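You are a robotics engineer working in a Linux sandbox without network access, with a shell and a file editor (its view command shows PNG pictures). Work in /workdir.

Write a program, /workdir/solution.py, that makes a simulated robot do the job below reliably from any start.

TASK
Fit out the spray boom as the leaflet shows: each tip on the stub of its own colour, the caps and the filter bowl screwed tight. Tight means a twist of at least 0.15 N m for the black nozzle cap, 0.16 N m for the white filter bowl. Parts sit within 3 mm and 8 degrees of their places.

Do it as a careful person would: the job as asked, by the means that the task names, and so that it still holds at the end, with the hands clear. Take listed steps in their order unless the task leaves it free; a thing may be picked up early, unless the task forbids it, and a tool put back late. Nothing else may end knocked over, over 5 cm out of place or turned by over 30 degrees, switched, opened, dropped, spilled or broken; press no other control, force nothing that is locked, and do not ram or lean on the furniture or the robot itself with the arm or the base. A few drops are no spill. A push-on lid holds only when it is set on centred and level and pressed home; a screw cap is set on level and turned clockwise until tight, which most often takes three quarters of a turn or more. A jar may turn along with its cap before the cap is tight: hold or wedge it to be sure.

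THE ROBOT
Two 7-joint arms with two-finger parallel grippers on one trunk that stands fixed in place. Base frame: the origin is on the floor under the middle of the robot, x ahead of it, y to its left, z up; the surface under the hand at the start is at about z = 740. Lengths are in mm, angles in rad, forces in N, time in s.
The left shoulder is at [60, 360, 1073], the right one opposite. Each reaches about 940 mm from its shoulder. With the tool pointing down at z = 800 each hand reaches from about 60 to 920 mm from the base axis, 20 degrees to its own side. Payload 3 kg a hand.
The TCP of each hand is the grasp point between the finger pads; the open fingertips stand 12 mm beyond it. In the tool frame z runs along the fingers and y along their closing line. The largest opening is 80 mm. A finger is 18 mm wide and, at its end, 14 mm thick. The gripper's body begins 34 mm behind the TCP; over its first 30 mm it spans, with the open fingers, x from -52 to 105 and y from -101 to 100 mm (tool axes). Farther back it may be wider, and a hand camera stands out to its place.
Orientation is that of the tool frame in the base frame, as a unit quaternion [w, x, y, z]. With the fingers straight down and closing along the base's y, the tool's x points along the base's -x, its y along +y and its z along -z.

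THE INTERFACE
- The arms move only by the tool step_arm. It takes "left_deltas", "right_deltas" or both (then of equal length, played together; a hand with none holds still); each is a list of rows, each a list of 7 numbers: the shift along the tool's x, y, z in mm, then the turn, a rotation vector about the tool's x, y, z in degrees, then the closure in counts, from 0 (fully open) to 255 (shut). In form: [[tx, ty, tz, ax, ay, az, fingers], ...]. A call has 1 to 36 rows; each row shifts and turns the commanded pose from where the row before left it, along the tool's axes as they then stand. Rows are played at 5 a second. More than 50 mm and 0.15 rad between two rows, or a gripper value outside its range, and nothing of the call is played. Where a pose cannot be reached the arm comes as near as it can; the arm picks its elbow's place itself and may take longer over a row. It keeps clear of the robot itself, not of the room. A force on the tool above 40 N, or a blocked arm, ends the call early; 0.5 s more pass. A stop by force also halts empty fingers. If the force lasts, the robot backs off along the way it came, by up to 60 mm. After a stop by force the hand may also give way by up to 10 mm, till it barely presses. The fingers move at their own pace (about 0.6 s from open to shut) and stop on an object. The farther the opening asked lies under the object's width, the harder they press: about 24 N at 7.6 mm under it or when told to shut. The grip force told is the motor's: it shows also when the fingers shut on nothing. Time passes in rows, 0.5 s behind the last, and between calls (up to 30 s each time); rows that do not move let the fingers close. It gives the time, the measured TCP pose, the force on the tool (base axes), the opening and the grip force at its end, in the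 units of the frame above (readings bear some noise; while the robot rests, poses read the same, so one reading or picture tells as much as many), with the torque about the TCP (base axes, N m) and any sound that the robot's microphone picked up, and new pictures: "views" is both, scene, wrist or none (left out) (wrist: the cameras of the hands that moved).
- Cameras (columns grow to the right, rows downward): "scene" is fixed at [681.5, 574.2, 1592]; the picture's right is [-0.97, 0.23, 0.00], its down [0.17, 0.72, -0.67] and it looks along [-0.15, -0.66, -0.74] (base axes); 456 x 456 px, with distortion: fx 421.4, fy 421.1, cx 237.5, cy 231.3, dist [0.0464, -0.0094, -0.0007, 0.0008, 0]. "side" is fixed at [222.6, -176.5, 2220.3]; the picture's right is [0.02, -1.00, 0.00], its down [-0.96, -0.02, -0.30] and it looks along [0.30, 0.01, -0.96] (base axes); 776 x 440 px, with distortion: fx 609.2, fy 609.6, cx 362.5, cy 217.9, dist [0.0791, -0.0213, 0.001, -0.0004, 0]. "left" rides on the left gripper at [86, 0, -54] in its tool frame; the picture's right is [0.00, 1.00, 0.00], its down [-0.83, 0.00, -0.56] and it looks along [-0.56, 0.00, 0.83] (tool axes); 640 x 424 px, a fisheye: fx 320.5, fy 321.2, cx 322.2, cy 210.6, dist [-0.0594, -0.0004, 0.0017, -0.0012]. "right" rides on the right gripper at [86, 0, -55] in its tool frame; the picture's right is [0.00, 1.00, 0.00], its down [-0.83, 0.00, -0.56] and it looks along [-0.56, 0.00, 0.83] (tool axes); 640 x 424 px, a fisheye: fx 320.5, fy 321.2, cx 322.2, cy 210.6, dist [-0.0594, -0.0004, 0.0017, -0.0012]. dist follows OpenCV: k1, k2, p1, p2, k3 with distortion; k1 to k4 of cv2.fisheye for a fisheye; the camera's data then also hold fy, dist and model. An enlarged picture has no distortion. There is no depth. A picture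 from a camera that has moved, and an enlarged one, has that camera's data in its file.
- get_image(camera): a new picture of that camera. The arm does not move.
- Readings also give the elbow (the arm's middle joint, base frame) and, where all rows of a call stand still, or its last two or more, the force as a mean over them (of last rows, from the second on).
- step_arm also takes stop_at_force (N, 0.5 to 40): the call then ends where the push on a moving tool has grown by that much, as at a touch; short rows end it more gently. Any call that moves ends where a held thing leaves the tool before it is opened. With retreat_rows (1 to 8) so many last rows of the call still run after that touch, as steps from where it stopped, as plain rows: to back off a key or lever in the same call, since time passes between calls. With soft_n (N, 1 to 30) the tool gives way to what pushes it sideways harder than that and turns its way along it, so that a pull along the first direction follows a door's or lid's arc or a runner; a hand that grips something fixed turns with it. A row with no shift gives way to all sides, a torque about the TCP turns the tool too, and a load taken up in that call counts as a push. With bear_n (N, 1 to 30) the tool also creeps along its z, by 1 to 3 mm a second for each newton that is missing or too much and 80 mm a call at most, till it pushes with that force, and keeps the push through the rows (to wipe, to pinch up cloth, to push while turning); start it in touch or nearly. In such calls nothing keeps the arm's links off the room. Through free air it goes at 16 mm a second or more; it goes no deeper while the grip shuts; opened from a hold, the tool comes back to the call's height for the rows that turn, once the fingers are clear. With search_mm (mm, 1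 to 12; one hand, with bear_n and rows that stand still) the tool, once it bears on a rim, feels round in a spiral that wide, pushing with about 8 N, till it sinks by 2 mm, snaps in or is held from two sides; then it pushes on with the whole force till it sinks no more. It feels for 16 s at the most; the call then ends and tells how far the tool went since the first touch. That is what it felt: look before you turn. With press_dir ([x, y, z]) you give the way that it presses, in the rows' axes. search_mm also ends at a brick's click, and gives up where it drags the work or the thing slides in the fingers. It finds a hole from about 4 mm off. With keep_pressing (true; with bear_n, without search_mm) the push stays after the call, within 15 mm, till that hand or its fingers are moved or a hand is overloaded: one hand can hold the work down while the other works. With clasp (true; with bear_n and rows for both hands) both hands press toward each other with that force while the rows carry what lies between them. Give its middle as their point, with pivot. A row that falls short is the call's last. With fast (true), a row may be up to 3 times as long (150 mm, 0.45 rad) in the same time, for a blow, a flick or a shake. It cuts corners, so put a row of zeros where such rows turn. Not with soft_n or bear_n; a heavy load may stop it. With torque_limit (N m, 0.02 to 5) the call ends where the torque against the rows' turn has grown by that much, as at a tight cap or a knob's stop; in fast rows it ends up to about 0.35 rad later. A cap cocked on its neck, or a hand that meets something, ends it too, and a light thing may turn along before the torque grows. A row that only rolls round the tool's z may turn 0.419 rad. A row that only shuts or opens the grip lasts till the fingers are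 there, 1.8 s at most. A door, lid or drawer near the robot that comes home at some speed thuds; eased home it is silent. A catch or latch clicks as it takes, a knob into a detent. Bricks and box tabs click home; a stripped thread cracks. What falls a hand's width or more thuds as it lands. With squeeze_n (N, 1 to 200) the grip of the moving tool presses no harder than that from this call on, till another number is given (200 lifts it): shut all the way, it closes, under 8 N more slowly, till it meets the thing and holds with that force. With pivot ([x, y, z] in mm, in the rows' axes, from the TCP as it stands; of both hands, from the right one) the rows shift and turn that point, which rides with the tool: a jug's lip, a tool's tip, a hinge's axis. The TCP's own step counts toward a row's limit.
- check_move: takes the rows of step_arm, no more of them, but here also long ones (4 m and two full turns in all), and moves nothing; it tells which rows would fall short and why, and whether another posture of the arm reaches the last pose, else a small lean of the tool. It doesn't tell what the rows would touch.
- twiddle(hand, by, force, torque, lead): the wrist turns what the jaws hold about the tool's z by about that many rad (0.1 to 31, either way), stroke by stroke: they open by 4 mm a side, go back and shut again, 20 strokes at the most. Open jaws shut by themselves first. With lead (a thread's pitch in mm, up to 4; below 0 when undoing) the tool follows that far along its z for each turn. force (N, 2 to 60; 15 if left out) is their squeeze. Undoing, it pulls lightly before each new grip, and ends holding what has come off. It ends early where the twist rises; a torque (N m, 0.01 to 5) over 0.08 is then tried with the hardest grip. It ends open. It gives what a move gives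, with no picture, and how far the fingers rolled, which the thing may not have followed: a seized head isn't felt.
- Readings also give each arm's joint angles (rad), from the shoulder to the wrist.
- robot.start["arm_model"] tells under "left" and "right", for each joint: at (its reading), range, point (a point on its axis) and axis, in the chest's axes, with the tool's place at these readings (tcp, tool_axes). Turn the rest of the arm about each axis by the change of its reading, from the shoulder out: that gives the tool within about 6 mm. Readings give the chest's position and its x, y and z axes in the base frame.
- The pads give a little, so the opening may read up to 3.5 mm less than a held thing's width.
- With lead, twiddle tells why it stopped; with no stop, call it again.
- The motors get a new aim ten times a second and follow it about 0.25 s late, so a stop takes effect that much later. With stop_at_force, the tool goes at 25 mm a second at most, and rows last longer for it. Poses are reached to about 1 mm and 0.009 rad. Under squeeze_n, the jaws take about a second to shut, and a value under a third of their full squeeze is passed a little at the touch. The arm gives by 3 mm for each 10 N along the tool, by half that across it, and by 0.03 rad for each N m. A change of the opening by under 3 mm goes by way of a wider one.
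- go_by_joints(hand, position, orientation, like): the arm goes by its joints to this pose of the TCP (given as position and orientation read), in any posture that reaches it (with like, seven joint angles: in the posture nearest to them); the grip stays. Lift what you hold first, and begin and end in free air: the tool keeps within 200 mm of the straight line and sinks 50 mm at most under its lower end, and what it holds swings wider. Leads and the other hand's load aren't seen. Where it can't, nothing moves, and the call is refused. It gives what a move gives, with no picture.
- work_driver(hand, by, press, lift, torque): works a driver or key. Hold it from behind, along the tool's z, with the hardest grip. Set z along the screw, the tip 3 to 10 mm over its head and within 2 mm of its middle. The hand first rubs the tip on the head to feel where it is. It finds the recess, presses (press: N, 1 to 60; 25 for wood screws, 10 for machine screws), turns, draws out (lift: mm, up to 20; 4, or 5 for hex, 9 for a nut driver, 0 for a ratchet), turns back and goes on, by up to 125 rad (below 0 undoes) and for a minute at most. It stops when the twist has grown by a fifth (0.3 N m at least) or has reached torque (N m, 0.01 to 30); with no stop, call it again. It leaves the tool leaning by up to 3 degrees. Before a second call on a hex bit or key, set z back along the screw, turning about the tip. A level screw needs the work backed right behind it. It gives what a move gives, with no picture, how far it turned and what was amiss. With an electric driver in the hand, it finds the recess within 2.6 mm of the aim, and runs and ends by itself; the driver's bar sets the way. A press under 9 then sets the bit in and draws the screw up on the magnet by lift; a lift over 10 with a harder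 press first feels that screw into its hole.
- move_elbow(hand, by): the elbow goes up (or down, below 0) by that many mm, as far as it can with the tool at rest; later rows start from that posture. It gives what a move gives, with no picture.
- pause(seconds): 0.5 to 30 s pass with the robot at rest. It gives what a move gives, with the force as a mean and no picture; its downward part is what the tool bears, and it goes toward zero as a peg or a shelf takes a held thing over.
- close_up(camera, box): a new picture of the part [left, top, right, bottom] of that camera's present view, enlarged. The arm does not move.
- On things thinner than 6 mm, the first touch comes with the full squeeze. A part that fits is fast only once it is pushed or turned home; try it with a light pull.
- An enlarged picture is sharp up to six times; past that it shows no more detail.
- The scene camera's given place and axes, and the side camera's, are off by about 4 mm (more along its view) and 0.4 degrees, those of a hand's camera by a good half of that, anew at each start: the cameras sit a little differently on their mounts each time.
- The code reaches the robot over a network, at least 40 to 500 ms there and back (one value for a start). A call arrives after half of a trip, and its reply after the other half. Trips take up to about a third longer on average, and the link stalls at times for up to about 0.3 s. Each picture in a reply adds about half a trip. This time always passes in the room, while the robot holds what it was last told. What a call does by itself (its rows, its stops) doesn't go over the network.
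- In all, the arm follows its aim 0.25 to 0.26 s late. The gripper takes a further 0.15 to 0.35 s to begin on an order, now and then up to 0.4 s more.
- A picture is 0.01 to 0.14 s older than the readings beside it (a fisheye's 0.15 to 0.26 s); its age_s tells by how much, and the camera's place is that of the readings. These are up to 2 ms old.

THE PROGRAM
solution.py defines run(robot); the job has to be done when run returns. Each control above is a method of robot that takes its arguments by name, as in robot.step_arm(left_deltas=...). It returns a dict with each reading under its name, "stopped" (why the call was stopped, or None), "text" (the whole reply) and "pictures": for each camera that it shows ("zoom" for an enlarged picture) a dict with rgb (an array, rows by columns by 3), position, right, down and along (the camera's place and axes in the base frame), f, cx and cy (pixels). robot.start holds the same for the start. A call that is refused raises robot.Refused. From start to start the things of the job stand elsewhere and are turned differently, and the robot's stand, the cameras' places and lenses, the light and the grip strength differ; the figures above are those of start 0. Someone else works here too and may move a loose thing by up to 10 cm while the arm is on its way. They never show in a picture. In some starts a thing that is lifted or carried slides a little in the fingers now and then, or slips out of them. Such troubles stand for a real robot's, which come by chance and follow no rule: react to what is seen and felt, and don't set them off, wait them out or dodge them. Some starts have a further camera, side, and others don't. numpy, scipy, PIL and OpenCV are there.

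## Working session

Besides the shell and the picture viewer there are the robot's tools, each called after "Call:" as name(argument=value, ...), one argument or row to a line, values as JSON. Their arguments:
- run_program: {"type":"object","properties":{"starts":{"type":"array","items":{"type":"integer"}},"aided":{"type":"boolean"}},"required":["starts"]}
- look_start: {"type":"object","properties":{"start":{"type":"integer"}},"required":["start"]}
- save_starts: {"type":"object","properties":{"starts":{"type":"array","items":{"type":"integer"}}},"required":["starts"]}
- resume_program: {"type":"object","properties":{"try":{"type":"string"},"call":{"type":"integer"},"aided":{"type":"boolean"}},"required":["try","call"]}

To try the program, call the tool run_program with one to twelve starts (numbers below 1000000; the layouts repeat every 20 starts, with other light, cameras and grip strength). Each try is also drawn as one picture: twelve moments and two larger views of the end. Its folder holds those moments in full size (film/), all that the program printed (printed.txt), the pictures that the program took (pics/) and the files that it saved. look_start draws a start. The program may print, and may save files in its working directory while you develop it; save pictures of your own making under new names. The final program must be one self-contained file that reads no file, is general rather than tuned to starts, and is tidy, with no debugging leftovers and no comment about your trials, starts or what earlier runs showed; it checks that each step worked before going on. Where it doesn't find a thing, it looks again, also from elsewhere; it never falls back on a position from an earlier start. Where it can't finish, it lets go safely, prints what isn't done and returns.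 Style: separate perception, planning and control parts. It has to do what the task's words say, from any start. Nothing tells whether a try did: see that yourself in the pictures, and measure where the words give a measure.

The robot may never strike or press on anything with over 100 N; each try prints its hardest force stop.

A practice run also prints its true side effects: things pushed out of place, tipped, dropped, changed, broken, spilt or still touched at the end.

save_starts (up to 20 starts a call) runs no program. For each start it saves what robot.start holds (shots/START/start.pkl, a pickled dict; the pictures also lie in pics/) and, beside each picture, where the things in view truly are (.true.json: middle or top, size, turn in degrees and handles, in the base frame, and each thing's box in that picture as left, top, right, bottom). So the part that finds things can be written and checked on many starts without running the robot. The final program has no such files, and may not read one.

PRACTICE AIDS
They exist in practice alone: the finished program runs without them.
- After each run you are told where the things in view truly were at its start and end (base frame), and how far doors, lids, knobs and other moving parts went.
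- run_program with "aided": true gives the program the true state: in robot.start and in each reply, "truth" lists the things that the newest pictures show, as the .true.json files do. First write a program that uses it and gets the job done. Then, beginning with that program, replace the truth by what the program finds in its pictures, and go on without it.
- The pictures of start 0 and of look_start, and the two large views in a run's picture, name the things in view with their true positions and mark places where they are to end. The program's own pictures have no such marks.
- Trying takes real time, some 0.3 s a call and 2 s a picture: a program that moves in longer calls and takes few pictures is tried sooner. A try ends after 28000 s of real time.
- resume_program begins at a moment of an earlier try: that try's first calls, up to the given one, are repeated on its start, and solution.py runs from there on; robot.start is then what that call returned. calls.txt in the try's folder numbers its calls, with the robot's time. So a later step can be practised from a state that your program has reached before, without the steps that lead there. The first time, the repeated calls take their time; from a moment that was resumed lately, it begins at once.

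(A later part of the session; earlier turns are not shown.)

View /workdir/runs/036_start2511/film.png

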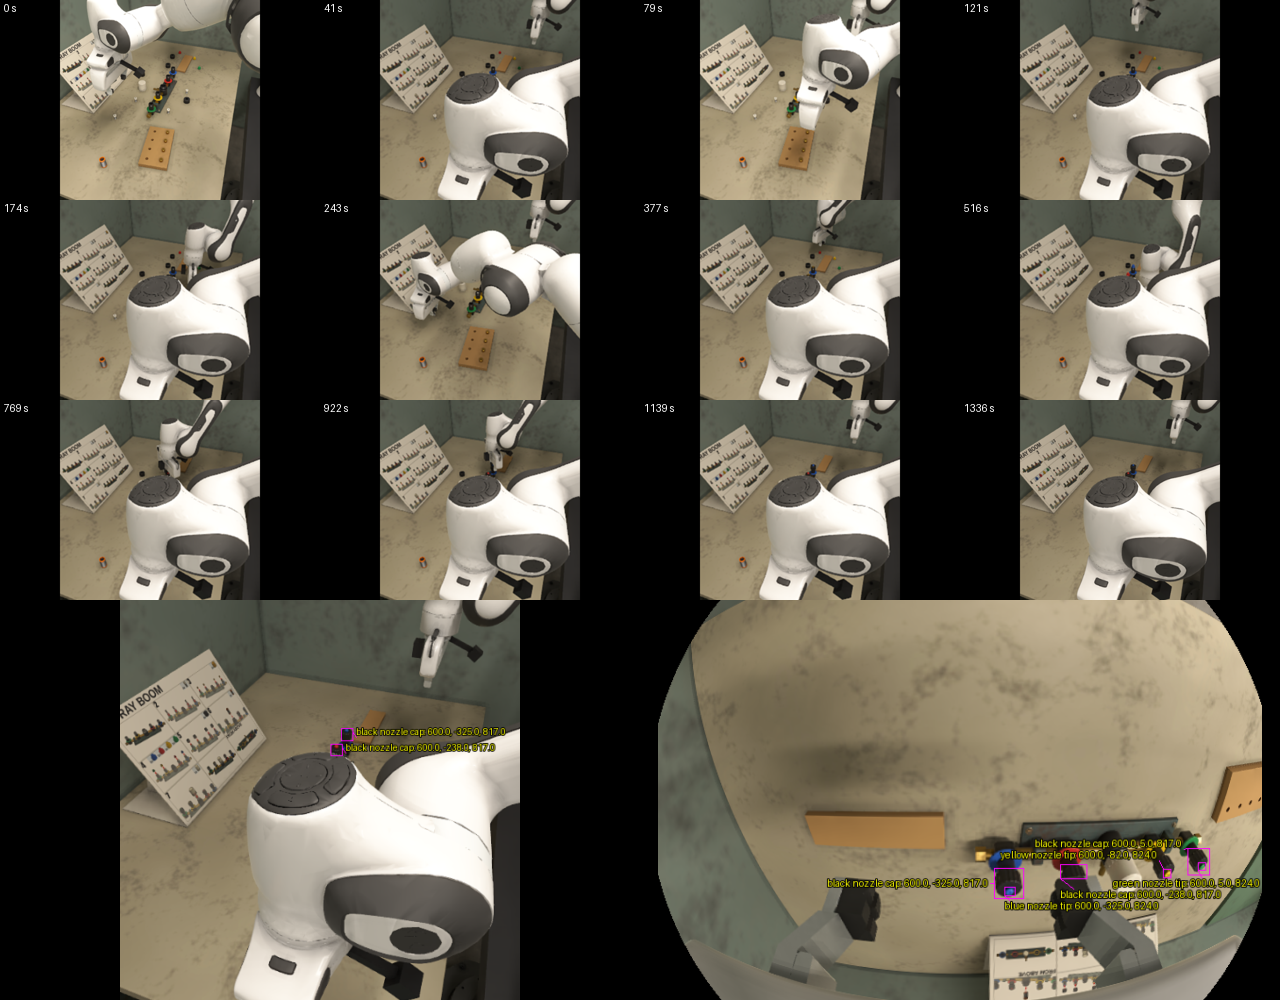

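View /workdir/runs/036_start5517/film.png

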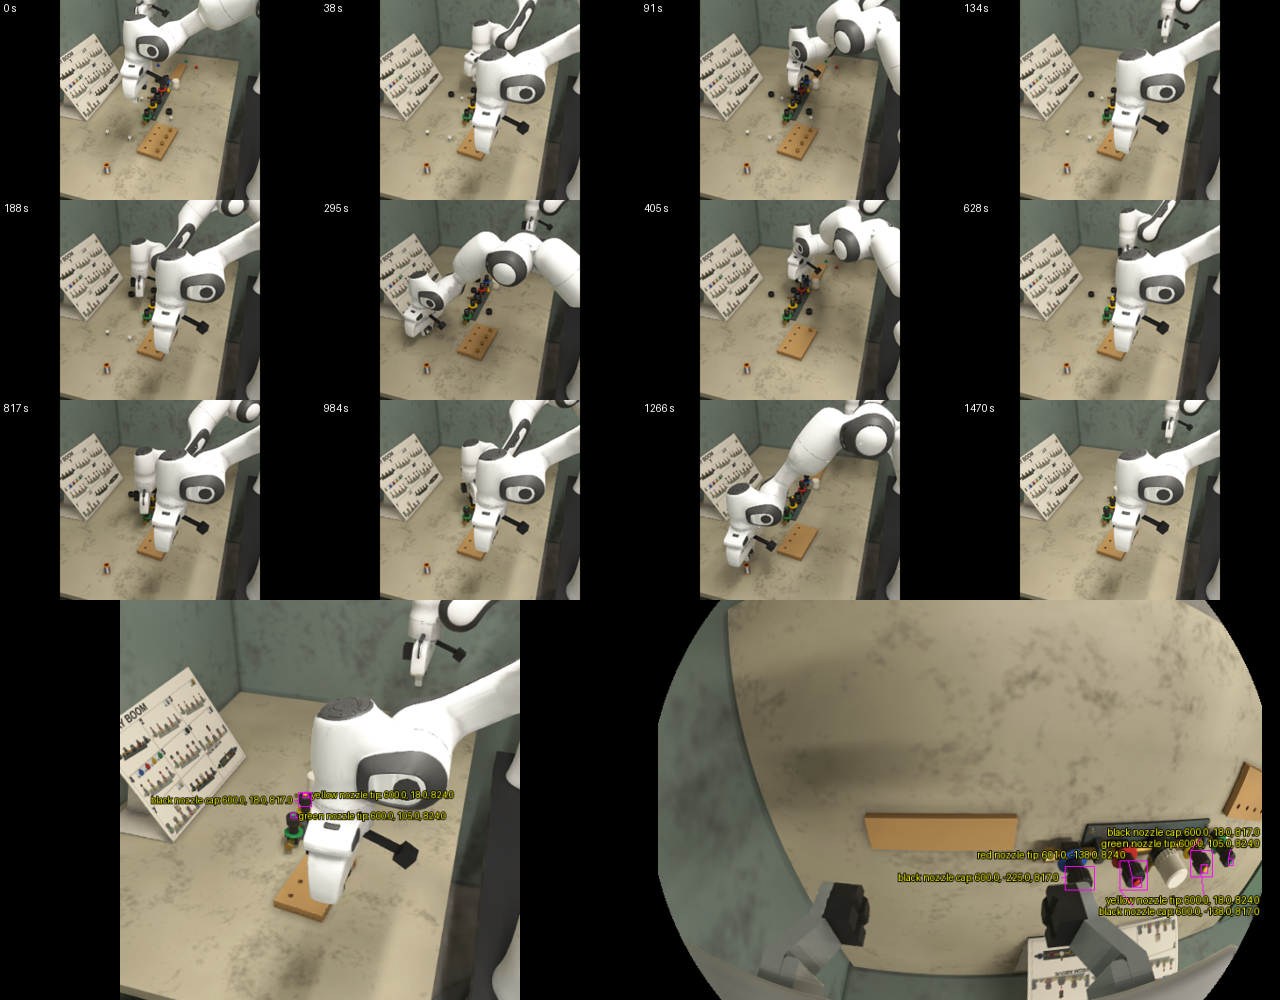

